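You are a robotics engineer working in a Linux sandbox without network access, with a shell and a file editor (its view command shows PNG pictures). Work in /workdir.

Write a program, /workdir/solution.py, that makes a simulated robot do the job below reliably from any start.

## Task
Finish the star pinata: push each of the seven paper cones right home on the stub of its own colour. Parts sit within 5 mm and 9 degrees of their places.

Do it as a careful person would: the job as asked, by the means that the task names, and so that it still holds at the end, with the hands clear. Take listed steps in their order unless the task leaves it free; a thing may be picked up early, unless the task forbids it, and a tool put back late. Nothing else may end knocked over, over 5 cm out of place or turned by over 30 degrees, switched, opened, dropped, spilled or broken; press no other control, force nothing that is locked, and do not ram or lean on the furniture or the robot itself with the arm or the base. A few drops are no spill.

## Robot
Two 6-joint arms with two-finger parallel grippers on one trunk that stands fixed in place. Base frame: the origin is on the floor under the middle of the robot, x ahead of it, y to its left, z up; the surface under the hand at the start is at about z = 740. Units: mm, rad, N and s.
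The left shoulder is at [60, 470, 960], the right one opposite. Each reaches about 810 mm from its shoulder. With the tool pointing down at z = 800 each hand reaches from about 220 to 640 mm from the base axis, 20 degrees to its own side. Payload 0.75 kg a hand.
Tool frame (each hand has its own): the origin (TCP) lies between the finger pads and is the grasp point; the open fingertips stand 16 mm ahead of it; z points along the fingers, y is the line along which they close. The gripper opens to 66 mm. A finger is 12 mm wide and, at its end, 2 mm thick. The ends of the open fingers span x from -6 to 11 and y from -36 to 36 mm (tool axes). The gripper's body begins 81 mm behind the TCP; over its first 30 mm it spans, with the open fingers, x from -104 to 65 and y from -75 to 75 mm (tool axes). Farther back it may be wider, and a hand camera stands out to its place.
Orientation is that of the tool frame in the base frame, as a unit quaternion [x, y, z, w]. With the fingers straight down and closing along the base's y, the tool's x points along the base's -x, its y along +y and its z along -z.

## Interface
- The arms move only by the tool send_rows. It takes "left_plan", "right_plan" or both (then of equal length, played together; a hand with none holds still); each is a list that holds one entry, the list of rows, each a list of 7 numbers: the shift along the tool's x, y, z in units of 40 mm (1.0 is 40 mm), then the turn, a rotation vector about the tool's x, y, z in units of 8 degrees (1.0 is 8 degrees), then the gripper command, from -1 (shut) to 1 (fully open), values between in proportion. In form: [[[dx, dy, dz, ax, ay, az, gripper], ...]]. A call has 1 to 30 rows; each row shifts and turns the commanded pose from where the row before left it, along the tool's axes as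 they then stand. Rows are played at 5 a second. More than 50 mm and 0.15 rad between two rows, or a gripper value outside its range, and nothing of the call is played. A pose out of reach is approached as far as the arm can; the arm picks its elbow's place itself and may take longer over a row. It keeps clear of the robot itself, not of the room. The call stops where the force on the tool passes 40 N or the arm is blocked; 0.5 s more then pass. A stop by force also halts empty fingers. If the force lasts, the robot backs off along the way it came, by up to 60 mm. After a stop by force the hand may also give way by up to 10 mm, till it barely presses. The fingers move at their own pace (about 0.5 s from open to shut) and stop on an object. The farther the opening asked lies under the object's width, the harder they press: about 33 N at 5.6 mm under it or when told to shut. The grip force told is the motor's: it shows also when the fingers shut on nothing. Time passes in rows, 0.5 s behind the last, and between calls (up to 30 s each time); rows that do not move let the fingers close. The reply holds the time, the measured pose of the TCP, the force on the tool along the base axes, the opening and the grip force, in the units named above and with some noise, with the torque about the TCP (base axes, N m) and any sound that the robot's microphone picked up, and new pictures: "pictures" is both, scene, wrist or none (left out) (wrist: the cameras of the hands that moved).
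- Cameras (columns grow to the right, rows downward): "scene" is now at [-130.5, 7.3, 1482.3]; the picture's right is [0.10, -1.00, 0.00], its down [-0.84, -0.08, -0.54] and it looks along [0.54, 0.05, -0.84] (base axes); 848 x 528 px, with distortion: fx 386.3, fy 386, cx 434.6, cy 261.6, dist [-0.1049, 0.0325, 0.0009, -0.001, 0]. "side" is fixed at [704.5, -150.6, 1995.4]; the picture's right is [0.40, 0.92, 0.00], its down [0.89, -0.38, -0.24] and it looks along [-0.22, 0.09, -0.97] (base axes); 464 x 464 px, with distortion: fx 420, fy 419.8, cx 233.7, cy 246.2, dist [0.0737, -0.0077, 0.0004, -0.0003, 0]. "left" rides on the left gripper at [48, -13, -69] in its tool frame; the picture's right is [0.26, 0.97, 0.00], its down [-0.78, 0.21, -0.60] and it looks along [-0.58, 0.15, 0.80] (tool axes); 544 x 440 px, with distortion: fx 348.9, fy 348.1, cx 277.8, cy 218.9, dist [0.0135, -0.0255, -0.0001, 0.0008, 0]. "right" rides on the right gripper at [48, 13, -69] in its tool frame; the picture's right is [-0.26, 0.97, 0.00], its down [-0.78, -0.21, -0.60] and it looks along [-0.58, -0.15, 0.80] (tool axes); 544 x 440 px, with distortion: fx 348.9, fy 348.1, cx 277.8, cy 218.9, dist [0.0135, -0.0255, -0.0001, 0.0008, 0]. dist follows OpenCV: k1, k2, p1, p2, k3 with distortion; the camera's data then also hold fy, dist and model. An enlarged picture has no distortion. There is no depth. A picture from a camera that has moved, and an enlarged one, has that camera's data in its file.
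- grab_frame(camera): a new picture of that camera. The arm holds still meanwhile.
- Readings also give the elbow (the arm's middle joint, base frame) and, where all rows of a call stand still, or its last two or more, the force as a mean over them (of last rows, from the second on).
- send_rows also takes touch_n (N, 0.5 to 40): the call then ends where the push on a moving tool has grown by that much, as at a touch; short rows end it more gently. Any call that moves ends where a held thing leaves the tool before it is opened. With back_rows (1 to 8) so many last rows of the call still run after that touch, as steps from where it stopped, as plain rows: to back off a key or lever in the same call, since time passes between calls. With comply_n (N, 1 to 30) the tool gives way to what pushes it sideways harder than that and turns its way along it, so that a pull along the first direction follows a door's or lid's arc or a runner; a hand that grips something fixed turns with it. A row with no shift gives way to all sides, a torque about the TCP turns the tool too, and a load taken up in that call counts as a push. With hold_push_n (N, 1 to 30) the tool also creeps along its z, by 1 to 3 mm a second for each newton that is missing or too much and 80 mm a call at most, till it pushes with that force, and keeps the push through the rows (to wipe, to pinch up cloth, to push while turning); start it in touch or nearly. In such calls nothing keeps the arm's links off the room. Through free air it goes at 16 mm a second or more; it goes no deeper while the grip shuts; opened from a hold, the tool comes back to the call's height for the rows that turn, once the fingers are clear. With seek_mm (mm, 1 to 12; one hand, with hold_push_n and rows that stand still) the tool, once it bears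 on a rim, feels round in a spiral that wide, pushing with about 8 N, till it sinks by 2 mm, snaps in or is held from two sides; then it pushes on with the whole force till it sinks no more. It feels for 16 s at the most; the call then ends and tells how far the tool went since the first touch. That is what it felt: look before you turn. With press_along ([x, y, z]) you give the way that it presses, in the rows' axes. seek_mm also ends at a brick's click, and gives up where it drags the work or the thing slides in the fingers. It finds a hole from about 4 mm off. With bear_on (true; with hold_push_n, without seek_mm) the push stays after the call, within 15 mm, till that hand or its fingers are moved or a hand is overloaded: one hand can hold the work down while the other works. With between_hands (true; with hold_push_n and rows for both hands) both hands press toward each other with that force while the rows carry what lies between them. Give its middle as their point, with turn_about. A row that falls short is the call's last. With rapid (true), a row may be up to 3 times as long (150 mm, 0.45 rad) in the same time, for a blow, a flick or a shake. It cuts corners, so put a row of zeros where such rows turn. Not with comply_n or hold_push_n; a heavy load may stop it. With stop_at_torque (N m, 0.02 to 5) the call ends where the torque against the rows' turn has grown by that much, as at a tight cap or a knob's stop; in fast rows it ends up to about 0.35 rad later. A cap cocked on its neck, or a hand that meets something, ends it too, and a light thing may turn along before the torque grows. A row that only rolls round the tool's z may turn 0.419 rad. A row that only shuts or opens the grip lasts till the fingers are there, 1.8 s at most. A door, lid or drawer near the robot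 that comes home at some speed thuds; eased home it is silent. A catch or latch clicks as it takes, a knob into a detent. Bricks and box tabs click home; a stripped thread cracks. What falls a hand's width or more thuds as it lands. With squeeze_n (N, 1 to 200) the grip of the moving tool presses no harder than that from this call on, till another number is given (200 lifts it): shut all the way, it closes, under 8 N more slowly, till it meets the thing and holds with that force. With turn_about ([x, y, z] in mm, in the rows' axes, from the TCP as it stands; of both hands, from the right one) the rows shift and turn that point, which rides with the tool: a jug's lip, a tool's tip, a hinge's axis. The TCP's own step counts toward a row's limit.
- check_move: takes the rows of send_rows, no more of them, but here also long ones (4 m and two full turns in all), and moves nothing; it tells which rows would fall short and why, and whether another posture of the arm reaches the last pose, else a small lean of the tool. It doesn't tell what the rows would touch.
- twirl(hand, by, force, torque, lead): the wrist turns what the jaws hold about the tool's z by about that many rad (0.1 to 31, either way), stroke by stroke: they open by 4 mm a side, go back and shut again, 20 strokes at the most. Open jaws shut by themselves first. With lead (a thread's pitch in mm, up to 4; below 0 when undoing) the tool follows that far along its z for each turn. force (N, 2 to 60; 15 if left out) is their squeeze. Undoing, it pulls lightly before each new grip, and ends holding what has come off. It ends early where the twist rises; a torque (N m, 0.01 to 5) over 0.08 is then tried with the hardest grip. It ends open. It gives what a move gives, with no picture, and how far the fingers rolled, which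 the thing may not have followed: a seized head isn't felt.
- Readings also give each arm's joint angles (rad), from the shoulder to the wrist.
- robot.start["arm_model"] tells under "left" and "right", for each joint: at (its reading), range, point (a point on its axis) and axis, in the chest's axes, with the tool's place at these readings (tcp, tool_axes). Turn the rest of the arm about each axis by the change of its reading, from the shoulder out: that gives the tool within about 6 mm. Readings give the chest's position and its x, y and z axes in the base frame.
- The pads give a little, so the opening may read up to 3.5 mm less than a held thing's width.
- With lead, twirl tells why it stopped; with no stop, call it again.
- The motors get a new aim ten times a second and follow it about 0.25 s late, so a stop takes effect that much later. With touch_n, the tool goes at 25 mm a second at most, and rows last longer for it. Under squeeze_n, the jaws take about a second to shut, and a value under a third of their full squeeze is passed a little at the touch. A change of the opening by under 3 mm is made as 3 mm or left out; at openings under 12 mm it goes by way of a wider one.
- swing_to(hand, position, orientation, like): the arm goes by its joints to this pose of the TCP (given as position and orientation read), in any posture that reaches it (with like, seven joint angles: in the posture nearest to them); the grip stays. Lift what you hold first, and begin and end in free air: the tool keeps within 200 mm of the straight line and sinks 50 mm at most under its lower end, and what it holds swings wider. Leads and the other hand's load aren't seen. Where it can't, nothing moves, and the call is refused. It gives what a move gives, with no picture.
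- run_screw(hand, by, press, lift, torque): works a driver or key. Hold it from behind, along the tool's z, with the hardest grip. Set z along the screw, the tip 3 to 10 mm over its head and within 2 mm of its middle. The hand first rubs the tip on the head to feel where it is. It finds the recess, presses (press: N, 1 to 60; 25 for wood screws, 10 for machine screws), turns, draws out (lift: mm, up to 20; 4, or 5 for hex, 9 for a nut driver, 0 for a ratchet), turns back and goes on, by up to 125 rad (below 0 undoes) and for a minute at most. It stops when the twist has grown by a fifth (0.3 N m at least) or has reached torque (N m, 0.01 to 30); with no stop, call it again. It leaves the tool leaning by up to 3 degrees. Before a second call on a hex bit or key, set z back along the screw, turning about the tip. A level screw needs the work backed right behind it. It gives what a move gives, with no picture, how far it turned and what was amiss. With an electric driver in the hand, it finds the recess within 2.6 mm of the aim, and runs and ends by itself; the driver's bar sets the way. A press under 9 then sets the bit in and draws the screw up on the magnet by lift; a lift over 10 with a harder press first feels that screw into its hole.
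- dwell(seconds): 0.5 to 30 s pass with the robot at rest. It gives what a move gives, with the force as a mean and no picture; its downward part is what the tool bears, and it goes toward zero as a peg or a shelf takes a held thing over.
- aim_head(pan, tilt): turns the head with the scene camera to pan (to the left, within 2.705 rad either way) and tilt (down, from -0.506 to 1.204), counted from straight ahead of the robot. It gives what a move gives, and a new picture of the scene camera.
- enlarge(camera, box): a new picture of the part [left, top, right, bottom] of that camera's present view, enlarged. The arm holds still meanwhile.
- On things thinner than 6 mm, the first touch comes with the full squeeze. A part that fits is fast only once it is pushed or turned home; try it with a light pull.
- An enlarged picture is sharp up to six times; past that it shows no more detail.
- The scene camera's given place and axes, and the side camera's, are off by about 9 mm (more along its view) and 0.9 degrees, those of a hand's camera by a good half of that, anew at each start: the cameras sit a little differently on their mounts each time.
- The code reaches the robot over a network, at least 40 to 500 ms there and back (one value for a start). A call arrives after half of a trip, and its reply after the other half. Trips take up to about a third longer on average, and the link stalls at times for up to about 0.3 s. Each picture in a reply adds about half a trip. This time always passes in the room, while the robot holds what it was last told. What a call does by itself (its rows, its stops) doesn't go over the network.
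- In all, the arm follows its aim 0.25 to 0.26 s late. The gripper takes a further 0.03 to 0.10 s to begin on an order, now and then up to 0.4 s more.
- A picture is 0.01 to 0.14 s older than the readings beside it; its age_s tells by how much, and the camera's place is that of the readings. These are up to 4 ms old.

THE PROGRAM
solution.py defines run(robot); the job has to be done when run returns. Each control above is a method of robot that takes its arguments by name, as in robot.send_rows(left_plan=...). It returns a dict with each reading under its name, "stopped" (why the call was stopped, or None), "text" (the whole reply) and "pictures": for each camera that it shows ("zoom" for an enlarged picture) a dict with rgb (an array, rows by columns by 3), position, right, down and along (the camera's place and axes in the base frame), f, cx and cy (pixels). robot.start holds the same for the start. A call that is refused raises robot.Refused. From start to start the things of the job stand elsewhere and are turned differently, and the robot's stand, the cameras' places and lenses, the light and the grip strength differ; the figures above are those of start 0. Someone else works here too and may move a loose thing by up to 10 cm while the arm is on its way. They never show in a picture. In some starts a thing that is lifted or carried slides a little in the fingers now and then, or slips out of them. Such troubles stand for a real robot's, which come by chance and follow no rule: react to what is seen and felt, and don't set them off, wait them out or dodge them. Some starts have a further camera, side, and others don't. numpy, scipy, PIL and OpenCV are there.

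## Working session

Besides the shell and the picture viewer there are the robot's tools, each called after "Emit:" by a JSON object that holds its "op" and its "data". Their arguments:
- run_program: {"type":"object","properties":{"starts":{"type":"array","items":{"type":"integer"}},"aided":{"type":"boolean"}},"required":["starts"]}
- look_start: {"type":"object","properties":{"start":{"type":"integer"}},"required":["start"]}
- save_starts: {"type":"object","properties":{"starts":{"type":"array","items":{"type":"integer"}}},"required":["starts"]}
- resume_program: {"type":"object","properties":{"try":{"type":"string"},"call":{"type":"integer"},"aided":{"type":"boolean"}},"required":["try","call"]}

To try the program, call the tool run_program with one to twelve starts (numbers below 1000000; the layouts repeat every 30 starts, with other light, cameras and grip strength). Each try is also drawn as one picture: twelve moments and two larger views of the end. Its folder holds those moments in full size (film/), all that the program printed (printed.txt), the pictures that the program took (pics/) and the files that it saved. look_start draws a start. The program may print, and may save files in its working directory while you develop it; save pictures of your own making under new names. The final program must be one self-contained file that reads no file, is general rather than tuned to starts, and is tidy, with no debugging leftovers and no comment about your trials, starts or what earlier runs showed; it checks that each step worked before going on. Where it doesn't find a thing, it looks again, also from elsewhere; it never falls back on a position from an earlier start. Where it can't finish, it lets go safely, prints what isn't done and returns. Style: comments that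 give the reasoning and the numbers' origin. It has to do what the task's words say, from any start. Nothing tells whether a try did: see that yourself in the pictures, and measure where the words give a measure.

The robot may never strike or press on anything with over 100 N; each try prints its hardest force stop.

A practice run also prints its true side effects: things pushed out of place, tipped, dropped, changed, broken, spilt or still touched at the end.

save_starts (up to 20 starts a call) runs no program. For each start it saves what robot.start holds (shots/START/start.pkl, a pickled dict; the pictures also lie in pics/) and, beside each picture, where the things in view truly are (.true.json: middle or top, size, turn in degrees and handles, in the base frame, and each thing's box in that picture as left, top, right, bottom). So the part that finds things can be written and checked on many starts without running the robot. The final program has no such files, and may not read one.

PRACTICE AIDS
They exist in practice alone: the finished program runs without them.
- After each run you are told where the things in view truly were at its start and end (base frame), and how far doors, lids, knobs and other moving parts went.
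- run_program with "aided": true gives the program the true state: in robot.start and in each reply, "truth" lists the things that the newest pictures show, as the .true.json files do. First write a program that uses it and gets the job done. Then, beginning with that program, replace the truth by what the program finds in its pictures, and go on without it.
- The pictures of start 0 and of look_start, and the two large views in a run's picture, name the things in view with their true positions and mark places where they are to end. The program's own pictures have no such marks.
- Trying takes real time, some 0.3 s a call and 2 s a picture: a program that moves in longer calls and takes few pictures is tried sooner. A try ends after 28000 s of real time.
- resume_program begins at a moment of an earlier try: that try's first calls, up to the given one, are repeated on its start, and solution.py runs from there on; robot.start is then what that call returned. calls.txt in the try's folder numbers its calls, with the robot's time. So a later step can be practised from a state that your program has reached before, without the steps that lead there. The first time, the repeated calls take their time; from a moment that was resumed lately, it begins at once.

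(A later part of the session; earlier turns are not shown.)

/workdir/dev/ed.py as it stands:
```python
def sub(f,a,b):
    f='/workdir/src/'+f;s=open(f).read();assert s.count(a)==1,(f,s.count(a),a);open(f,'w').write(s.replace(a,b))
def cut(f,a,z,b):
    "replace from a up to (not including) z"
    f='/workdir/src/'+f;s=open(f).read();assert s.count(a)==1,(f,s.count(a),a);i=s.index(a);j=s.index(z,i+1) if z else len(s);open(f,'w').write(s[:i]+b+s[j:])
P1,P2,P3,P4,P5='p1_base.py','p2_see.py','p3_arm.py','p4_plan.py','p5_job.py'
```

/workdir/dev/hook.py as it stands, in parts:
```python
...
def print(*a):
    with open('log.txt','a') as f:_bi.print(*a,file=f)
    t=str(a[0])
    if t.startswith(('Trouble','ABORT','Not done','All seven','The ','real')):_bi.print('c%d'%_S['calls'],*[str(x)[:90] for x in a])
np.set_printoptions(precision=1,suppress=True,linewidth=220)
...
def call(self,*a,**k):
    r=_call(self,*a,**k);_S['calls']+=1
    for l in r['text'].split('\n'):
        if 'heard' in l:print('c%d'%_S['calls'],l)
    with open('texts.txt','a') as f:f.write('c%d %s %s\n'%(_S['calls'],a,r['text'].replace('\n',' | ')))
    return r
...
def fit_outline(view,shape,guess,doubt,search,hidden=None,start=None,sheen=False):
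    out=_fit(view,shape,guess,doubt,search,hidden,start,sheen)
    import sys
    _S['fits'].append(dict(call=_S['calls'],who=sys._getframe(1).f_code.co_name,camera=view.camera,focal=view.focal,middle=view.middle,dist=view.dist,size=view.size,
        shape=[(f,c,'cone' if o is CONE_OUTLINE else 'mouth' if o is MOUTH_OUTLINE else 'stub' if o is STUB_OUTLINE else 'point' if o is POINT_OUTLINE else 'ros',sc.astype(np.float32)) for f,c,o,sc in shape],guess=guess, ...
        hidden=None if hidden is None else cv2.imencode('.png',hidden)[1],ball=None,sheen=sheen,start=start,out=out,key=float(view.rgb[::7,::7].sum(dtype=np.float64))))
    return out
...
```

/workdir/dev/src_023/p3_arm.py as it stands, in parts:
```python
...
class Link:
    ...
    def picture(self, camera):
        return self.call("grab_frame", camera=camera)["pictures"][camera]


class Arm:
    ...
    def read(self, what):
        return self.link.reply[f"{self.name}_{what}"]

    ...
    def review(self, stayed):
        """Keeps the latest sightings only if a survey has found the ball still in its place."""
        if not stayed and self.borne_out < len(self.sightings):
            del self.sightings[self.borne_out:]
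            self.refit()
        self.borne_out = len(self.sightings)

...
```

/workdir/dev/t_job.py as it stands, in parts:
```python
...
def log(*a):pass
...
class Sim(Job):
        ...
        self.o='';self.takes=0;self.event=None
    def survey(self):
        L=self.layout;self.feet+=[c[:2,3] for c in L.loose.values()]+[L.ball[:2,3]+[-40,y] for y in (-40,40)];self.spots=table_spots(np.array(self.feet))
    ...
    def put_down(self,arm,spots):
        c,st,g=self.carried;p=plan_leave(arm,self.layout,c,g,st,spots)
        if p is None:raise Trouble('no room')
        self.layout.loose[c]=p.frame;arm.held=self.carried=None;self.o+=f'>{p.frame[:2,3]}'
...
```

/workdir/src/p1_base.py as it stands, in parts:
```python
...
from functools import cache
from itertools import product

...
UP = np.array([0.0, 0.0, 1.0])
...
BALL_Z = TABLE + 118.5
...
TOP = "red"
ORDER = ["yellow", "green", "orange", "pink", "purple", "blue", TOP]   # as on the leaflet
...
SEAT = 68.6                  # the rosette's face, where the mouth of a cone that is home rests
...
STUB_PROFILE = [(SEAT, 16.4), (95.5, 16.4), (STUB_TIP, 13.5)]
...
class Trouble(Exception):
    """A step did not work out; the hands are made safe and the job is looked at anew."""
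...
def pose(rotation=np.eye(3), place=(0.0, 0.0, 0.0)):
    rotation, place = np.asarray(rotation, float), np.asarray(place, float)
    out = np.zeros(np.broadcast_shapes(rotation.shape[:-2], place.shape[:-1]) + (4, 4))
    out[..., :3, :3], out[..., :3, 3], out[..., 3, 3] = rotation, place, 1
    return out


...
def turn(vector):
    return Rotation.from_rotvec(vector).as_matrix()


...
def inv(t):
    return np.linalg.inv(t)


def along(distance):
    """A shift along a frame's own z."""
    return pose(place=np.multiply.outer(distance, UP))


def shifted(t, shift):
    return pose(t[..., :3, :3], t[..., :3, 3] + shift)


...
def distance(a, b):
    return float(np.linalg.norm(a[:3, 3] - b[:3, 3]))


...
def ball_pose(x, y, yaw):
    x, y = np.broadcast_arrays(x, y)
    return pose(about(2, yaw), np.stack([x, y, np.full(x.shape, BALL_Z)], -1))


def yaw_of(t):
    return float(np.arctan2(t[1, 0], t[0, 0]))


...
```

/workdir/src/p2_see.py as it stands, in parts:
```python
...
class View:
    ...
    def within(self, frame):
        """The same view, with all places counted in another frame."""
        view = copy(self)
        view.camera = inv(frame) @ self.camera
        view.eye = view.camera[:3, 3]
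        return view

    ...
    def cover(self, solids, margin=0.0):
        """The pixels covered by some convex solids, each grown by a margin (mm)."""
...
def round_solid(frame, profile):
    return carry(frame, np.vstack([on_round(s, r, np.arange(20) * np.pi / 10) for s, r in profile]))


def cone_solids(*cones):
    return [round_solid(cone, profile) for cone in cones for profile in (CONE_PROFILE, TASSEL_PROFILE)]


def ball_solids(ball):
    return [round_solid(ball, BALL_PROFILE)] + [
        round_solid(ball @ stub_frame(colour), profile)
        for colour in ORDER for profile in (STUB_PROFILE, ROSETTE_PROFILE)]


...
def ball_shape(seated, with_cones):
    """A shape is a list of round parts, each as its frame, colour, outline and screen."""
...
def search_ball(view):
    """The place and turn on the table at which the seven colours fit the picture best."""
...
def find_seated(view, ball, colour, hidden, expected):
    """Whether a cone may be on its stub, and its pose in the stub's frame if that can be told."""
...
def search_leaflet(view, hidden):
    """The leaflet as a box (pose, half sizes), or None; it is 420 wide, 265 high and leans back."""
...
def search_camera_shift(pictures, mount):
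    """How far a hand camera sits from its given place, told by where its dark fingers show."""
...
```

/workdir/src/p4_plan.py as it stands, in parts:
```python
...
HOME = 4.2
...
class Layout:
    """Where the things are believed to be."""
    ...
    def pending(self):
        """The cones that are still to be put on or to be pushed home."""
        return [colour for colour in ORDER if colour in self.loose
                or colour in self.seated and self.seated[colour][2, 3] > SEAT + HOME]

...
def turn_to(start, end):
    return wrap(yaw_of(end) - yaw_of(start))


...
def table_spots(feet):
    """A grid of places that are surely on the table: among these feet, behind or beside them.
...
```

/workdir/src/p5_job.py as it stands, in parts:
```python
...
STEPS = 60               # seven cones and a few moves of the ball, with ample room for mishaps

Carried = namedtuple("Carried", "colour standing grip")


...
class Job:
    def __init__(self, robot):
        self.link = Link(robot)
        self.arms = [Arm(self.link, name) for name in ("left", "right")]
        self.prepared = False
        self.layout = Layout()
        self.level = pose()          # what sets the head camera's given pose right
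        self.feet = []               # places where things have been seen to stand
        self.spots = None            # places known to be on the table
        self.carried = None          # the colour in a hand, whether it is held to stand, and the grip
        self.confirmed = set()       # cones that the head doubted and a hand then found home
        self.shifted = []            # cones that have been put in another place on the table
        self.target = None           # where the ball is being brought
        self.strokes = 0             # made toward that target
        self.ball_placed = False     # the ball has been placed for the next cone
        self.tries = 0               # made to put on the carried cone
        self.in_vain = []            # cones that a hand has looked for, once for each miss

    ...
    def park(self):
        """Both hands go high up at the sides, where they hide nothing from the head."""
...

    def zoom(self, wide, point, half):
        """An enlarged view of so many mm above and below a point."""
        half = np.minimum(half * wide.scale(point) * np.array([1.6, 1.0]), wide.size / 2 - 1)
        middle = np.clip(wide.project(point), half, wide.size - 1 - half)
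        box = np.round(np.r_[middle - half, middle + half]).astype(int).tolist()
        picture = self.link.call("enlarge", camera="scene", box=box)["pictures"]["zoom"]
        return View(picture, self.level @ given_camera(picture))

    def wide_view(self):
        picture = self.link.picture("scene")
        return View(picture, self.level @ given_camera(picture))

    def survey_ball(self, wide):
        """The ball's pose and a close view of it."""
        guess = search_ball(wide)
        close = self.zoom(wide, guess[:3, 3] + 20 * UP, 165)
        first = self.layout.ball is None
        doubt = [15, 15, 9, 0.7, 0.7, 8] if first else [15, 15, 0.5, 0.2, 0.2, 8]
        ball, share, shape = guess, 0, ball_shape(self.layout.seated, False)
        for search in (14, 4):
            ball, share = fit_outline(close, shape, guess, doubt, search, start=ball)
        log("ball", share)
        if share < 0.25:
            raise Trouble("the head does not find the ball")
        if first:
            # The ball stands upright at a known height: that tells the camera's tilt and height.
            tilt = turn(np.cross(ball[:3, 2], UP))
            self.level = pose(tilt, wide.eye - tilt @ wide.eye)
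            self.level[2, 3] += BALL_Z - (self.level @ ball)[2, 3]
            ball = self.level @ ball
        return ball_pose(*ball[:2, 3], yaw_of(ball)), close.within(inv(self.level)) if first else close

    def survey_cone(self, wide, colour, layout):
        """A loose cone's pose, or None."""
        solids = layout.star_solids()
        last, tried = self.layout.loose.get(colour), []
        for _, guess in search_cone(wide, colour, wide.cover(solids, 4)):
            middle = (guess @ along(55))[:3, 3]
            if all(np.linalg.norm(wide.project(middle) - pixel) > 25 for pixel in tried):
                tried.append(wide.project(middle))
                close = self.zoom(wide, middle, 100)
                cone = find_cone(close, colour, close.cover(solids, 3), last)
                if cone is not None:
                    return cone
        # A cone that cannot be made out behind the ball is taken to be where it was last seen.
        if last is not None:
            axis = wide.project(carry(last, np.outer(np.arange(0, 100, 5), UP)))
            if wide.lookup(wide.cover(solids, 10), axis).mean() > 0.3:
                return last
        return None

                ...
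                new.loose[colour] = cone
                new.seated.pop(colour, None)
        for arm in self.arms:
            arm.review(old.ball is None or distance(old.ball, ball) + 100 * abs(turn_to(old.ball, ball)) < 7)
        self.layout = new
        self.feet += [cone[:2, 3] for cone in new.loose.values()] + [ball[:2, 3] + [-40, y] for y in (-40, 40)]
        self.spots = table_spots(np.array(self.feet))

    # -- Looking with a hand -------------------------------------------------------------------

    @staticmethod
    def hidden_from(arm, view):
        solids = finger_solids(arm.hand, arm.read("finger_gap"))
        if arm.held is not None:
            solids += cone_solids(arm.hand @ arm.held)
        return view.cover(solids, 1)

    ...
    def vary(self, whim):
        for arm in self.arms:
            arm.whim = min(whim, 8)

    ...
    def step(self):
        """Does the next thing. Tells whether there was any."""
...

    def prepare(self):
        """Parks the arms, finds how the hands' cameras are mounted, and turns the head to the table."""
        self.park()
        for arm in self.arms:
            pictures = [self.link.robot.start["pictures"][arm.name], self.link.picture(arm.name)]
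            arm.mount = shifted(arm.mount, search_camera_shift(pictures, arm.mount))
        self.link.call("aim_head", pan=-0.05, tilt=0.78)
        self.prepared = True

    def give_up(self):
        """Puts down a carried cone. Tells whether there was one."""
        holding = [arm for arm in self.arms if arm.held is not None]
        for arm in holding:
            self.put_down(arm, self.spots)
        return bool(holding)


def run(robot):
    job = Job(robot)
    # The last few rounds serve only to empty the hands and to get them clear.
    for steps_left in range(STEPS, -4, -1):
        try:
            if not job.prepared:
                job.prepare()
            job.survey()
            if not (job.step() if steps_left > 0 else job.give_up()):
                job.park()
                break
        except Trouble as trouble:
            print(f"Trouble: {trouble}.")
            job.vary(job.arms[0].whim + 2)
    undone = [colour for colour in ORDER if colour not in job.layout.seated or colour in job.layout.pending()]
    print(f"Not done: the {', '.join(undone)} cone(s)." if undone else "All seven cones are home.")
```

```bash
cd /workdir
cat > /tmp/e.py <<'EOF'
exec(open('/workdir/dev/ed.py').read())
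sub(P1,'from itertools import product','from itertools import cycle, product')
sub(P5,"        self.level = pose()          # what sets the head camera's given pose right\n",
"""        self.head_aims = cycle(HEAD_AIMS)
        self.level = pose()          # what sets the head camera's given pose right
        self.levelled = False
""")
sub(P5,"\nCarried = ","""# Pan and tilt. The first shows the whole table; the others serve if the ball is not found.
HEAD_AIMS = [(-0.05, 0.78), (0.3, 0.7), (-0.4, 0.7), (-0.05, 1.0)]

Carried = """)
sub(P5,"    def zoom(self",'''    def turn_head(self):
        pan, tilt = next(self.head_aims)
        self.link.call("aim_head", pan=pan, tilt=tilt)
        self.level, self.levelled = pose(), False

    def zoom(self''')
cut(P5,"    def survey_ball(self","    def survey_cone",'''    def survey_ball(self):
        """The ball's pose, a wide view of the table and a close view of the ball."""
        wide = self.wide_view()
        guess = search_ball(wide)
        close = self.zoom(wide, guess[:3, 3] + 20 * UP, 165)
        doubt = [15, 15, 0.5, 0.2, 0.2, 8] if self.levelled else [15, 15, 9, 0.7, 0.7, 8]
        ball, share, shape = guess, 0, ball_shape(self.layout.seated, False)
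        for search in (14, 4):
            ball, share = fit_outline(close, shape, guess, doubt, search, start=ball)
        log("ball", share)
        if share < 0.25:
            self.turn_head()
            raise Trouble("the head does not find the ball")
        if not self.levelled:
            # The ball stands upright at a known height: that tells the camera's tilt and height.
            tilt = turn(np.cross(ball[:3, 2], UP))
            self.level, self.levelled = pose(tilt, wide.eye - tilt @ wide.eye), True
            self.level[2, 3] += BALL_Z - (self.level @ ball)[2, 3]
            ball = self.level @ ball
            wide, close = wide.within(inv(self.level)), close.within(inv(self.level))
        return ball_pose(*ball[:2, 3], yaw_of(ball)), wide, close

''')
cut(P5,"    def survey(self):","    # -- Looking with a hand",'''    def survey_seated(self, close, new, colours):
        """Enters the cones that are on the ball. Gives those whose pose could be measured."""
        old, measured = self.layout, []
        # Only what is on top can stand in front of a cone on the ball.
        top = (cone_solids(new.ball @ along(SEAT)) if TOP in old.seated
               else [round_solid(new.ball, STUB_PROFILE)])
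        for colour in colours:
            hidden = close.cover([] if colour == TOP else top)
            may_be, cone = find_seated(close, new.ball, colour, hidden, colour in old.seated)
            if cone is not None:
                overruled = colour in self.confirmed and cone[2, 3] < SEAT + 2 * HOME
                new.seated[colour] = along(SEAT) if overruled else cone
                measured.append(colour)
            elif may_be and colour in old.seated:
                new.seated[colour] = old.seated[colour]
        return measured

    def survey(self):
        """Finds anew where everything is; this also checks what the last step has done."""
        self.park()
        old = self.layout
        ball, wide, close = self.survey_ball()
        leaflet = old.leaflet or search_leaflet(wide, wide.cover(ball_solids(ball), 4))
        new = Layout(ball, leaflet=leaflet)
        colours = [colour for colour in ORDER if not self.carried or colour != self.carried.colour]
        measured = [] if old.ball is None else self.survey_seated(
            close, new, [colour for colour in colours if colour not in old.loose])
        for colour in colours:
            cone = None if colour in measured else self.survey_cone(wide, colour, new)
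            if cone is not None:
                new.loose[colour] = cone
                new.seated.pop(colour, None)
        for arm in self.arms:
            arm.review(old.ball is None
                       or distance(old.ball, ball) + 100 * abs(turn_to(old.ball, ball)) < 7)
        self.layout = new
        self.feet += [cone[:2, 3] for cone in new.loose.values()]
        self.feet += [ball[:2, 3] + [-40, y] for y in (-40, 40)]
        self.spots = table_spots(np.array(self.feet))

''')
cut(P5,"    def prepare(self):",None,'''    def prepare(self):
        """Parks the arms, finds how the hands' cameras are mounted, and turns the head."""
        self.park()
        for arm in self.arms:
            pictures = [self.link.robot.start["pictures"][arm.name], self.link.picture(arm.name)]
            arm.mount = shifted(arm.mount, search_camera_shift(pictures, arm.mount))
        self.turn_head()
        self.prepared = True

    def advance(self):
        """Looks at the table and does the next thing. Tells whether there was any."""
        if not self.prepared:
            self.prepare()
        self.survey()
        return self.step()

    def clear_away(self):
        """Gets the hands clear and puts down a cone that is still carried. Tells whether one was."""
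        self.park()
        holding = [arm for arm in self.arms if arm.held is not None]
        for arm in holding:
            self.put_down(arm, self.spots)
        return bool(holding)

    def repeat(self, action, rounds):
        """Repeats an action until it has nothing more to do, and goes on after a mishap."""
        for _ in range(rounds):
            try:
                if not action():
                    break
            except Trouble as trouble:
                print(f"Trouble: {trouble}.")
                self.vary(self.arms[0].whim + 2)


def run(robot):
    job = Job(robot)
    job.repeat(job.advance, STEPS)
    job.repeat(job.clear_away, 5)
    undone = ", ".join(colour for colour in ORDER
                       if colour not in job.layout.seated or colour in job.layout.pending())
    print(f"Not done: these cones are not home: {undone}." if undone else "All cones are home.")
''')
EOF
python3 /tmp/e.py; sed -i "s/'All seven'/'All '/" dev/hook.py; awk 'length>100{print FILENAME":"FNR": "$0}' src/*.py
```

```text
src/p1_base.py:70: BALL_PROFILE = [(-64.0, 17.0), (-47.0, 47.0), (-17.0, 64.0), (17.0, 64.0), (47.0, 47.0), (64.0, 17.0)]
src/p2_see.py:92:                     cv2.polylines(mask, [hull], True, 1, int(2 * margin * self.scale(points).min()) + 1)
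src/p2_see.py:101:     return [round_solid(cone, profile) for cone in cones for profile in (CONE_PROFILE, TASSEL_PROFILE)]
src/p2_see.py:189:                            cv2.INTER_LINEAR, borderMode=cv2.BORDER_REPLICATE) for k in (-1, 0, 1)) / 3
src/p2_see.py:198:     score += np.tanh(step / 4) * np.interp(np.maximum(deep, inner), [0, 0.5], [0.1, 0.7]) * (1 - 0.7 * outer)
src/p2_see.py:236:             normals = unit((own.project(points + 0.01 * tangents) - pixels)[:, ::-1] * [-1, 1] + 1e-12)
src/p2_see.py:326:         return cv2.morphologyEx(mask, cv2.MORPH_CLOSE, np.ones((int(width * scale / 2) * 2 + 3,) * 2))
src/p2_see.py:441:         shifts = shift + np.stack(np.meshgrid(grid, grid, 2 * grid), -1).reshape(-1, 3) @ mount[:3, :3].T
src/p2_see.py:446:         outer, inner = (map_coordinates(image, (pixels + k * normals).T[::-1], order=1, mode="nearest")
src/p3_arm.py:11: FRICTION = np.array([0.12, 0.55, 0.33, 0.15, 0.2, 0.2]) * DEG   # the least that each joint trails by
src/p3_arm.py:43:                      np.stack([waist, shoulder, elbow, wrap(roll + np.pi), -pitch, wrap(spin + np.pi)], -1)])
src/p3_arm.py:72:     """Rows' worth of joints from one set to another, slower at both ends so that nothing is jolted."""
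src/p3_arm.py:121:         self.rest = nearest(self.postures(pose(about(1, np.pi), [360, 560 * self.side, 1100])), [0, 0, 1.5, 0, 1.5, 0])
src/p3_arm.py:125:         self.planes = []                 # the y of held cones' axes and mouths, as the camera tells them
src/p3_arm.py:156:         return elbow @ base[:3, :3].T + base[:3, 3], wrist @ base[:3, :3].T + base[:3, 3], base @ tool
src/p3_arm.py:170:         """Notes where the ball shows and where it is known to be; gives the first as it now seems."""
src/p3_arm.py:191:             miss = twist(places, self.frames(joints, scaled * ERROR_SCALE)[2] @ offsets) / SIGHTING_NOISE
src/p3_arm.py:198:         """A joint that turns back stays put until its aim has crossed the friction: lead by that."""
src/p3_arm.py:214:             self.move("send_rows", **{f"{self.name}_plan": [rows[first:first + 30].tolist()]}, **options)
src/p3_arm.py:224:         """Rows are steps from the robot's aim, which it does not tell; naming a pose sets that aim."""
src/p3_arm.py:233:         path = [step for start, end in zip([self.goal, *corners], corners) for step in eased_steps(start, end)]
src/p3_arm.py:251:         """The soft joints come to rest short of where they are wanted; aiming farther makes that up."""
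src/p3_arm.py:283:         """Settles on a pose near by with circling, which leaves no joint leaning on its friction."""
src/p4_plan.py:110:     spare = np.minimum(joints - LOWEST, HIGHEST - joints) * [100, 160, 100, 100, 100, 100] - [5, 0, 5, 5, 5, 5]
src/p4_plan.py:125:     marks[worth] = np.minimum(marks[worth], room.clearance(arm_beads(arm, joints[worth], opening, load)))
src/p4_plan.py:149:         wanted = np.minimum(np.minimum(gaps[0] + gone / 5, gaps[-1] + (gone[-1] - gone) / 5) - 3, 35)
src/p4_plan.py:179:                # Leaning sideways reaches 70 mm farther; the lower finger then just clears the table.
src/p4_plan.py:189: SLIDE_STEPS = 12                            # a ball's path has so many for the slide, then for the turn
src/p4_plan.py:209:     wrist, way = np.unravel_index(np.argmax(np.where(worst > LEAST, liking + 99, worst)), worst.shape)
src/p4_plan.py:227:     return best_plan(arm, frames, grip, *rate(arm, np.stack(ways, 1) @ grip, layout.room(cone=colour),
src/p4_plan.py:261:             if cdist((cone @ along(90))[None, :2, 3], spots).min() < 20:       # its tip, too, is over the table
src/p4_plan.py:267:     return max((plan for plan in plans if plan.mark >= LEAST), key=lambda plan: plan.mark, default=None)
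src/p4_plan.py:285:         for take in sorted(plan_takes(arms, layout, colour), key=lambda plan: -min(plan.mark, GOOD)):
src/p4_plan.py:297:     return best_plan(arm, frames, grip, *rate(arm, np.stack(ways, 1) @ grip, layout.room(colour, colour)))
src/p4_plan.py:310:         if marks[np.argmin(np.abs(joints[:, 0, -1] - plan.joints).sum(1))].min() > min(plan.mark - 2, 8):
src/p4_plan.py:326:     return max((plan for plan in plans if plan.mark >= LEAST), key=lambda plan: plan.mark, default=None)
src/p4_plan.py:345:     """Joints, close to the given ones, from which the hand's camera sees a point from a safe way off."""
src/p4_plan.py:357:     liking = np.minimum(gaps, 55) + np.minimum(marks, 15) - np.linalg.norm((joints - near) * LEVERS, axis=1) / 12
src/p4_plan.py:378:         leads = {colour: (ball @ stub_frame(colour))[:3, 2] @ way for colour in RING if colour not in layout.seated}
src/p4_plan.py:379:         stubs += [colour for colour in sorted(leads, key=leads.get, reverse=True) if leads[colour] > 0.2]
src/p4_plan.py:380:     return next(filter(None, (stroke_by(stub, arms, layout, spots, target) for stub in stubs)), None)
src/p4_plan.py:391:     frames = spun(ball @ stub_frame(stub), np.arange(0, 360, 10) if on_top else np.arange(-60, 61, 15))
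src/p4_plan.py:406:     ways = np.concatenate([drawn_back(frames, 1)[:, None], drawn_back(frames, 0.5)[:, None], carried], 1)
src/p4_plan.py:414:         marks[..., :3] = np.minimum(marks[..., :3], rate(arm, ways[:, :3] @ grip, layout.room(stub=stub))[1] + 5)
src/p4_plan.py:482:         if gain > 0 and not ball_there(layout.ball, target) and arrives(arms, layout, spots, target):
src/p5_job.py:30:         self.carried = None          # the colour in a hand, whether it is held to stand, and the grip
src/p5_job.py:42:         others = [arm_beads(other, other.joints, OPEN, held_beads(other)) for other in self.arms if other is not arm]
src/p5_job.py:180:             ball, share = fit_outline(view, shape, guess, [doubt] * 3 + [0.35 * doubt] * 3, search, hidden, ball)
src/p5_job.py:187:         cone, share = fit_outline(view, cone_shape(colour, colour in self.layout.seated, screen), guess,
src/p5_job.py:188:                                   [doubt] * 3 + [0.3 * doubt] * 3, 1.5 * doubt, self.hidden_from(arm, view))
src/p5_job.py:195:         Unless it is forced, it only slides and pivots in the plane between them. The first few looks
src/p5_job.py:213:             cone, share = fit(with_y_toward(pose(unit(guess[:3, :3].T).T, guess[:3, 3]), [0, 1, 0]), 0.2)
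src/p5_job.py:268:         """The hands look over the table for cones, from place to place. Tells whether one was found."""
src/p5_job.py:311:             closer = self.see_cone(arm, view, colour, seen, doubt) if colour else self.see_ball(arm, view, seen, doubt)
src/p5_job.py:348:         # However it sits in the fingers, the cone comes down until its lowest point is on the table.
src/p5_job.py:360:         """Brings the carried cone before its stub and slides it on. The plan's frame is the seat's."""
src/p5_job.py:413:                 # A cone that rubs on the stub pivots in the fingers, toward the side the hand is off.
src/p5_job.py:465:             reached = int(np.argmin(np.linalg.norm(twist(hands, arm.hand) * [1, 1, 1, 100, 100, 100], axis=1)))
src/p5_job.py:479:             if plan.mark > 0 and np.linalg.norm(slid[:3]) < 10 and np.linalg.norm(slid[3:]) < 15 * DEG:
src/p5_job.py:491:         present = [*self.layout.loose, *self.layout.seated, *(self.carried[:1] if self.carried else ())]
src/p5_job.py:511:         if TOP not in layout.seated and (plan is None or not self.ball_placed and (plan.mark < GOOD or not layout.seated)):
src/p5_job.py:555:             near = self.strokes and distance(layout.ball, target) < 40 and abs(turn_to(layout.ball, target)) < 15 * DEG
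src/p5_job.py:585:         """Gets the hands clear and puts down a cone that is still carried. Tells whether one was."""
```

```bash
cd /workdir && wc -l src/*.py && cat dev/build.sh && cat dev/hook.py
```

```text
  177 src/p1_base.py
  453 src/p2_see.py
  296 src/p3_arm.py
  500 src/p4_plan.py
  609 src/p5_job.py
 2035 total
#!/bin/bash
# build.sh extra files... -> solution.py
cd /workdir; cat src/p*.py "$@" > solution.py; python3 -c "import ast;ast.parse(open('solution.py').read())"

# ---------------- dev hooks (not in final) ----------------
import time as _time, builtins as _bi
def print(*a):
    with open('log.txt','a') as f:_bi.print(*a,file=f)
    t=str(a[0])
    if t.startswith(('Trouble','ABORT','Not done','All ','The ','real')):_bi.print('c%d'%_S['calls'],*[str(x)[:90] for x in a])
np.set_printoptions(precision=1,suppress=True,linewidth=220)
NAMES='pink yellow green orange blue purple red'.split()
_S={'n':0,'job':None,'calls':0}
def truth(link,name):
    return [t for t in link.reply.get('truth') or [] if t['name']==name]
def draw(view,name,bodies,hid=None):
    im=np.ascontiguousarray(view.rgb[:,:,::-1]).astype(np.uint8)
    if hid is not None:
        cs,_=cv2.findContours(hid,cv2.RETR_LIST,cv2.CHAIN_APPROX_SIMPLE);cv2.drawContours(im,cs,-1,(90,90,90),1)
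    for shape,body,hidden in bodies:
        P,N,o,f,n=match_outline(view,shape,body,4,hidden)
        for u,ok in zip(view.project(P),f):
            cv2.circle(im,tuple(int(x) for x in np.round(u)),1,(255,255,255) if ok else (255,255,0),-1)
    cv2.imwrite(f"v{_S['calls']:03d}_{name}.jpg",im)
def true_ball(link):
    t=truth(link,'pinata ball')
    return ball_pose(*t[0]['centre'][:2],(t[0]['yaw']+180)*DEG) if t else None
def rel_truth(link,name):
    Bt=true_ball(link)
    if Bt is None:return ''
    o=[(carry(inv(Bt@stub_frame(name)),np.array([t['centre']]))[0]-[0,0,60.5+SEAT],t['tilt']) for t in truth(link,'paper cone')]
    return 'true %s %s'%min(o,key=lambda x:np.linalg.norm(x[0])) if o else ''
def log(what,*a):
    job=_S['job'];link=job.link;t=f"c{_S['calls']} t{link.reply['time']:.0f} {what}"
    def d(g,s):
        x=twist(g,s);return f'{x[:3]} {x[3:]/DEG}'
    if what=='see_ball':
        arm,view,guess,ball,share,hid=a;print(t,f'{share:.2f}',d(guess,ball));draw(view,'ball',[(ball_shape(job.layout.seated,True),ball,hid)],hid)
    elif what=='see_cone':
        arm,view,guess,cone,share,c=a;print(t,c,f'{share:.2f}',d(guess,cone));draw(view,c,[(cone_shape(c),cone,None)])
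    elif what=='see_held':
        arm,view,cone,share,c=a;g=job.carried.grip
        print(t,c,f'{share:.2f}',d(pose(),(CONE_GRIP if g is None else g)@cone),'gap',arm.read('finger_gap'));draw(view,'held',[(cone_shape(c),arm.hand@cone,None)])
    elif what=='push':
        arm,c,cone,trim=a;print(t,c,cone[:3,3],cone[:2,2]/DEG,'lag',twist(arm.hand,arm.frames(arm.goal)[2])[:3]@(arm.hand@arm.held)[:3,:3],'trim',trim,rel_truth(link,c))
    elif what=='carry':
        arm,=a;x=twist(arm.hand,arm.frames(arm.goal)[2]);tb=None
        if 'truth' in link.reply:link.picture(arm.name);tb=truth(link,'pinata ball')
        print(t,'lag',x[:3],x[3:]/DEG,'F',arm.read('wrist_force'),arm.read('finger_gap'),(tb[0]['centre'],tb[0]['yaw'],tb[0]['tilt']) if tb else '')
    elif what=='plan':
        c,p=a;print(t,c,p.arm.name,f'{p.mark:.0f}',p.joints/DEG)
    elif what=='stroke':
        tg,p,path=a;print(t,p.arm.name,'to',tg[:2,3],round(yaw_of(tg)/DEG),len(path),p.joints/DEG)
    else:print(t,*a)
_init=Job.__init__
def init(self,robot):
    _S.update(job=self,calls=0);_init(self,robot)
Job.__init__=init
_call=Link.call
def call(self,*a,**k):
    r=_call(self,*a,**k);_S['calls']+=1
    for l in r['text'].split('\n'):
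        if 'heard' in l:print('c%d'%_S['calls'],l)
    with open('texts.txt','a') as f:f.write('c%d %s %s\n'%(_S['calls'],a,r['text'].replace('\n',' | ')))
    return r
Link.call=call
_survey=Job.survey
def survey(self):
    _survey(self);L=self.layout
    print(f"c{_S['calls']} t{self.link.reply['time']:.0f} SURVEY ball",L.ball[:2,3],round(yaw_of(L.ball)/DEG,1),'loose',' '.join(f"{c[:2]}{'' if upright(p) else 'L%d'%(np.arctan2(p[1,2],p[0,2])/DEG)}({p[0,3]:.0f},{p[1,3]:.0f})" for c,p in L.loose.items()),
      'seated',' '.join(f"{c[:2]}{p[:3,3]-[0,0,SEAT]}{p[:2,2]/DEG}" for c,p in L.seated.items()),'missing',self.missing(),'leaf',None if L.leaflet is None else L.leaflet[0][:2,3].round())
    if 'truth' in self.link.reply:
        self.link.picture('scene');B=true_ball(self.link)
        if B is not None:print('    true ball',B[:2,3],round(yaw_of(B)/DEG),' '.join(f'{c[:2]} {rel_truth(self.link,c)[5:]}' for c in L.seated))
Job.survey=survey
_refit=Arm.refit
def refit(self):
    _refit(self)
    if len(self.sightings) in (3,6,9):print('      errors',self.name,len(self.sightings),self.errors[:6]/DEG,self.errors[6:9],self.errors[9:]/DEG)
Arm.refit=refit
import pickle as _pk
_fit=fit_outline
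_S['fits']=[]
def fit_outline(view,shape,guess,doubt,search,hidden=None,start=None,sheen=False):
    out=_fit(view,shape,guess,doubt,search,hidden,start,sheen)
    import sys
    _S['fits'].append(dict(call=_S['calls'],who=sys._getframe(1).f_code.co_name,camera=view.camera,focal=view.focal,middle=view.middle,dist=view.dist,size=view.size,
        shape=[(f,c,'cone' if o is CONE_OUTLINE else 'mouth' if o is MOUTH_OUTLINE else 'stub' if o is STUB_OUTLINE else 'point' if o is POINT_OUTLINE else 'ros',sc.astype(np.float32)) for f,c,o,sc in shape],guess=guess,doubt=doubt,search=search,
        hidden=None if hidden is None else cv2.imencode('.png',hidden)[1],ball=None,sheen=sheen,start=start,out=out,key=float(view.rgb[::7,::7].sum(dtype=np.float64))))
    return out
_run=run
class _Abort(Exception):pass
_tinit=Trouble.__init__
def _ti(self,*a):
    _tinit(self,*a);_S['troubles']=_S.get('troubles',0)+1
    if _S['troubles']>MAXT:raise _Abort(a)
Trouble.__init__=_ti
MAXT=7
def run(robot):
    _S.update(troubles=0,fits=[]);t0=_time.time()
    try:_run(robot)
    except _Abort as e:print('ABORT',e)
    finally:
        _pk.dump(_S['fits'],open('fits.pkl','wb'));_pk.dump(_S.get('paths'),open('paths.pkl','wb'));print('real',round(_time.time()-t0),'calls',_S['calls'])
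_follow=Arm.follow
def follow(self,corners):
    g,c0,al=self.goal,_S['calls'],self.aligned
    try:_follow(self,corners)
    except Trouble:
        print('FOLLOW',self.name,'c',c0,_S['calls'],'aligned',al,'from',g/DEG,'via',*[c/DEG for c in corners],'now',self.joints/DEG);raise
Arm.follow=follow
_play=Arm.play
def play(self,path,**k):
    with open('texts.txt','a') as f:f.write('PLAY %s n%d bias %s from %s to %s\n'%(self.name,len(path),self.bias/DEG,self.goal/DEG,path[-1]/DEG))
    if len(path)>8:_S.setdefault('paths',[]).append((_S['calls'],self.name,self.goal,self.bias,self.aim,np.array(path)))
    _play(self,path,**k)
Arm.play=play
_pv=plan_vantage
def plan_vantage(*a):
    o=_pv(*a);print('vantage',o);return o
```

```bash
cd /workdir && cat -n src/p1_base.py
```

```text
     1	"""Finish the star pinata: push seven paper cones home on the stubs of their colours.
     2	
     3	The job goes in steps, and before each one the head camera surveys the table with the arms out
     4	of its way. A step is one of these: a hand takes a cone by its collar and slides it on its stub;
     5	it pushes a cone again that is not home; or, where no stub that is still bare can be reached, it
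     6	takes the ball by its top stub and moves and turns it. So the top cone comes last.
     7	
     8	The joint readings are off by a centimetre and some degrees, so every grasp and every push is
     9	aimed by the hand's own camera, with outline models of the ball and the cones.
    10	
    11	Units are mm, N and rad. A pose is a 4 x 4 matrix; most helpers also take stacks of poses.
    12	"""
    13	from collections import namedtuple
    14	from copy import copy
    15	from functools import cache
    16	from itertools import cycle, product
    17	
    18	import cv2
    19	import numpy as np
    20	from scipy.ndimage import map_coordinates
    21	from scipy.optimize import least_squares
    22	from scipy.spatial import ConvexHull
    23	from scipy.spatial.distance import cdist
    24	from scipy.spatial.transform import Rotation
    25	
    26	DEG = np.pi / 180
    27	UP = np.array([0.0, 0.0, 1.0])
    28	
    29	# ------------------------------------------------------------------------------------------------
    30	# The things. Their sizes were measured on enlarged pictures. Places along a stub count from the
    31	# ball's middle, places along a cone from its mouth.
    32	# ------------------------------------------------------------------------------------------------
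    33	TABLE = 740.0
    34	BALL_Z = TABLE + 118.5
    35	BALL_RADIUS = 63.0
    36	RING = ["orange", "blue", "purple", "pink", "yellow", "green"]   # anticlockwise, seen from above
    37	TOP = "red"
    38	ORDER = ["yellow", "green", "orange", "pink", "purple", "blue", TOP]   # as on the leaflet
    39	STUB_RISE = 22 * DEG
    40	STUB_TIP = 100.6
    41	SEAT = 68.6                  # the rosette's face, where the mouth of a cone that is home rests
    42	LYING_DIP = 8 * DEG          # a lying cone rests on its collar and its tip
    43	
    44	# For each paper: the hues (degrees) over which its likeness rises and falls again, and the
    45	# saturations over which it rises. Red, orange and yellow have long slopes, since in the shade they
    46	# come close to the table's brown (hue 18 to 30, saturation 0.4 to 0.75).
    47	PAPERS = {"red": (-12, -4, 7, 15, 0.4, 0.7), "orange": (10, 17, 29, 37, 0.55, 0.85),
    48	          "yellow": (25, 36, 56, 70, 0.45, 0.75), "green": (70, 90, 140, 155, 0.25, 0.45),
    49	          "blue": (203, 212, 238, 250, 0.25, 0.5), "purple": (248, 260, 305, 320, 0.25, 0.45),
    50	          "pink": (308, 320, 350, 360, 0.3, 0.55), "gold": (23, 36, 52, 62, 0.35, 0.55),
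    51	          "gold on yellow": (10, 20, 30, 60, 0.3, 0.5)}
    52	
    53	# Outlines of the round parts. "sides": (place, radius, place, radius, samples, roughness) of a
    54	# wall. "rims": (place, radius, slope of the face before, of the face after, roughness).
    55	# "marks": (place, radius, way out of the band) of the gold band's borders.
    56	STUB_OUTLINE = {
    57	    "sides": [(72.0, 16.4, 95.5, 16.4, 12, 0.1), (95.5, 16.4, STUB_TIP, 13.5, 2, 0.2)],
    58	    "rims": [(STUB_TIP, 13.5, 30, 90, 0.2), (95.5, 16.4, 0, 30, 0.2)]}
    59	ROSETTE_OUTLINE = {"rims": [(SEAT, 26.6, 0, 90, 1.0), (62.2, 26.6, -90, 0, 1.2)]}
    60	CONE_OUTLINE = {
    61	    "sides": [(32.0, 20.0, 98.0, 4.47, 24, 0.1), (2.0, 23.1, 18.0, 23.0, 7, 0.4)],
    62	    "marks": [(20.0, 22.4, -1), (28.0, 21.55, 1)]}
    63	# A cone on the ball sits loosely, so it tells the ball's pose only roughly.
    64	POINT_OUTLINE = {"sides": [(32.0, 20.0, 98.0, 4.47, 5, 1.2), (2.0, 23.1, 18.0, 23.0, 2, 1.2)]}
    65	MOUTH_OUTLINE = {"rims": [(0.0, 22.6, -90, 0, 0.3)]}
    66	STUB_PROFILE = [(SEAT, 16.4), (95.5, 16.4), (STUB_TIP, 13.5)]
    67	ROSETTE_PROFILE = [(62.2, 27.5), (SEAT, 27.5)]
    68	CONE_PROFILE = [(0.0, 23.0), (20.0, 23.0), (28.0, 21.5), (104.0, 3.0)]
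    69	TASSEL_PROFILE = [(104.0, 3.0), (119.0, 10.0)]
    70	BALL_PROFILE = [(-64.0, 17.0), (-47.0, 47.0), (-17.0, 64.0), (17.0, 64.0), (47.0, 47.0), (64.0, 17.0)]
    71	
    72	
    73	class Trouble(Exception):
    74	    """A step did not work out; the hands are made safe and the job is looked at anew."""
    75	
    76	
    77	class Unplannable(Trouble):
    78	    """No move was found for a step, so none was begun."""
    79	
    80	
    81	# ------------------------------------------------------------------------------------------------
    82	# Poses
    83	# ------------------------------------------------------------------------------------------------
    84	def unit(v):
    85	    v = np.asarray(v, float)
    86	    return v / np.linalg.norm(v, axis=-1, keepdims=True)
    87	
    88	
    89	def wrap(angle):
    90	    return (angle + np.pi) % (2 * np.pi) - np.pi
    91	
    92	
    93	def pose(rotation=np.eye(3), place=(0.0, 0.0, 0.0)):
    94	    rotation, place = np.asarray(rotation, float), np.asarray(place, float)
    95	    out = np.zeros(np.broadcast_shapes(rotation.shape[:-2], place.shape[:-1]) + (4, 4))
    96	    out[..., :3, :3], out[..., :3, 3], out[..., 3, 3] = rotation, place, 1
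    97	    return out
    98	
    99	
   100	def about(axis, angle):
   101	    """The rotation(s) about the x, y or z axis (0, 1, 2)."""
   102	    angle = np.asarray(angle, float)
   103	    out = np.zeros(angle.shape + (3, 3))
   104	    i, j = (axis + 1) % 3, (axis + 2) % 3
   105	    out[..., axis, axis] = 1
   106	    out[..., i, i] = out[..., j, j] = np.cos(angle)
   107	    out[..., j, i], out[..., i, j] = np.sin(angle), -np.sin(angle)
   108	    return out
   109	
   110	
   111	def turn(vector):
   112	    return Rotation.from_rotvec(vector).as_matrix()
   113	
   114	
   115	def turn_vector(rotation):
   116	    return Rotation.from_matrix(rotation).as_rotvec()
   117	
   118	
   119	def inv(t):
   120	    return np.linalg.inv(t)
   121	
   122	
   123	def along(distance):
   124	    """A shift along a frame's own z."""
   125	    return pose(place=np.multiply.outer(distance, UP))
   126	
   127	
   128	def shifted(t, shift):
   129	    return pose(t[..., :3, :3], t[..., :3, 3] + shift)
   130	
   131	
   132	def carry(t, points):
   133	    return points @ np.swapaxes(t[..., :3, :3], -1, -2) + t[..., None, :3, 3]
   134	
   135	
   136	def twist(start, end):
   137	    """Shift and turn, along the outer axes, that lead from one pose to another."""
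   138	    spin = turn_vector(end[..., :3, :3] @ np.swapaxes(start[..., :3, :3], -1, -2))
   139	    return np.concatenate([end[..., :3, 3] - start[..., :3, 3], spin], -1)
   140	
   141	
   142	def twisted(t, step):
   143	    return pose(turn(step[..., 3:]) @ t[..., :3, :3], t[..., :3, 3] + step[..., :3])
   144	
   145	
   146	def distance(a, b):
   147	    return float(np.linalg.norm(a[:3, 3] - b[:3, 3]))
   148	
   149	
   150	def angle_between(a, b):
   151	    return float(np.arccos(np.clip(a @ b, -1, 1)))
   152	
   153	
   154	def with_y_toward(t, y):
   155	    """The same axis of a round thing, with its frame spun so that y points the given way."""
   156	    z = t[:3, 2]
   157	    x = unit(np.cross(y, z))
   158	    return pose(np.stack([x, np.cross(z, x), z], 1), t[:3, 3])
   159	
   160	
   161	def ball_pose(x, y, yaw):
   162	    x, y = np.broadcast_arrays(x, y)
   163	    return pose(about(2, yaw), np.stack([x, y, np.full(x.shape, BALL_Z)], -1))
   164	
   165	
   166	def yaw_of(t):
   167	    return float(np.arctan2(t[1, 0], t[0, 0]))
   168	
   169	
   170	@cache
   171	def stub_frame(colour):
   172	    """A stub in the ball's frame: z runs out along it, and a side stub's x points downward."""
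   173	    if colour == TOP:
   174	        return pose()
   175	    return pose(about(2, RING.index(colour) * 60 * DEG) @ about(1, 90 * DEG - STUB_RISE))
   176	
   177	
```

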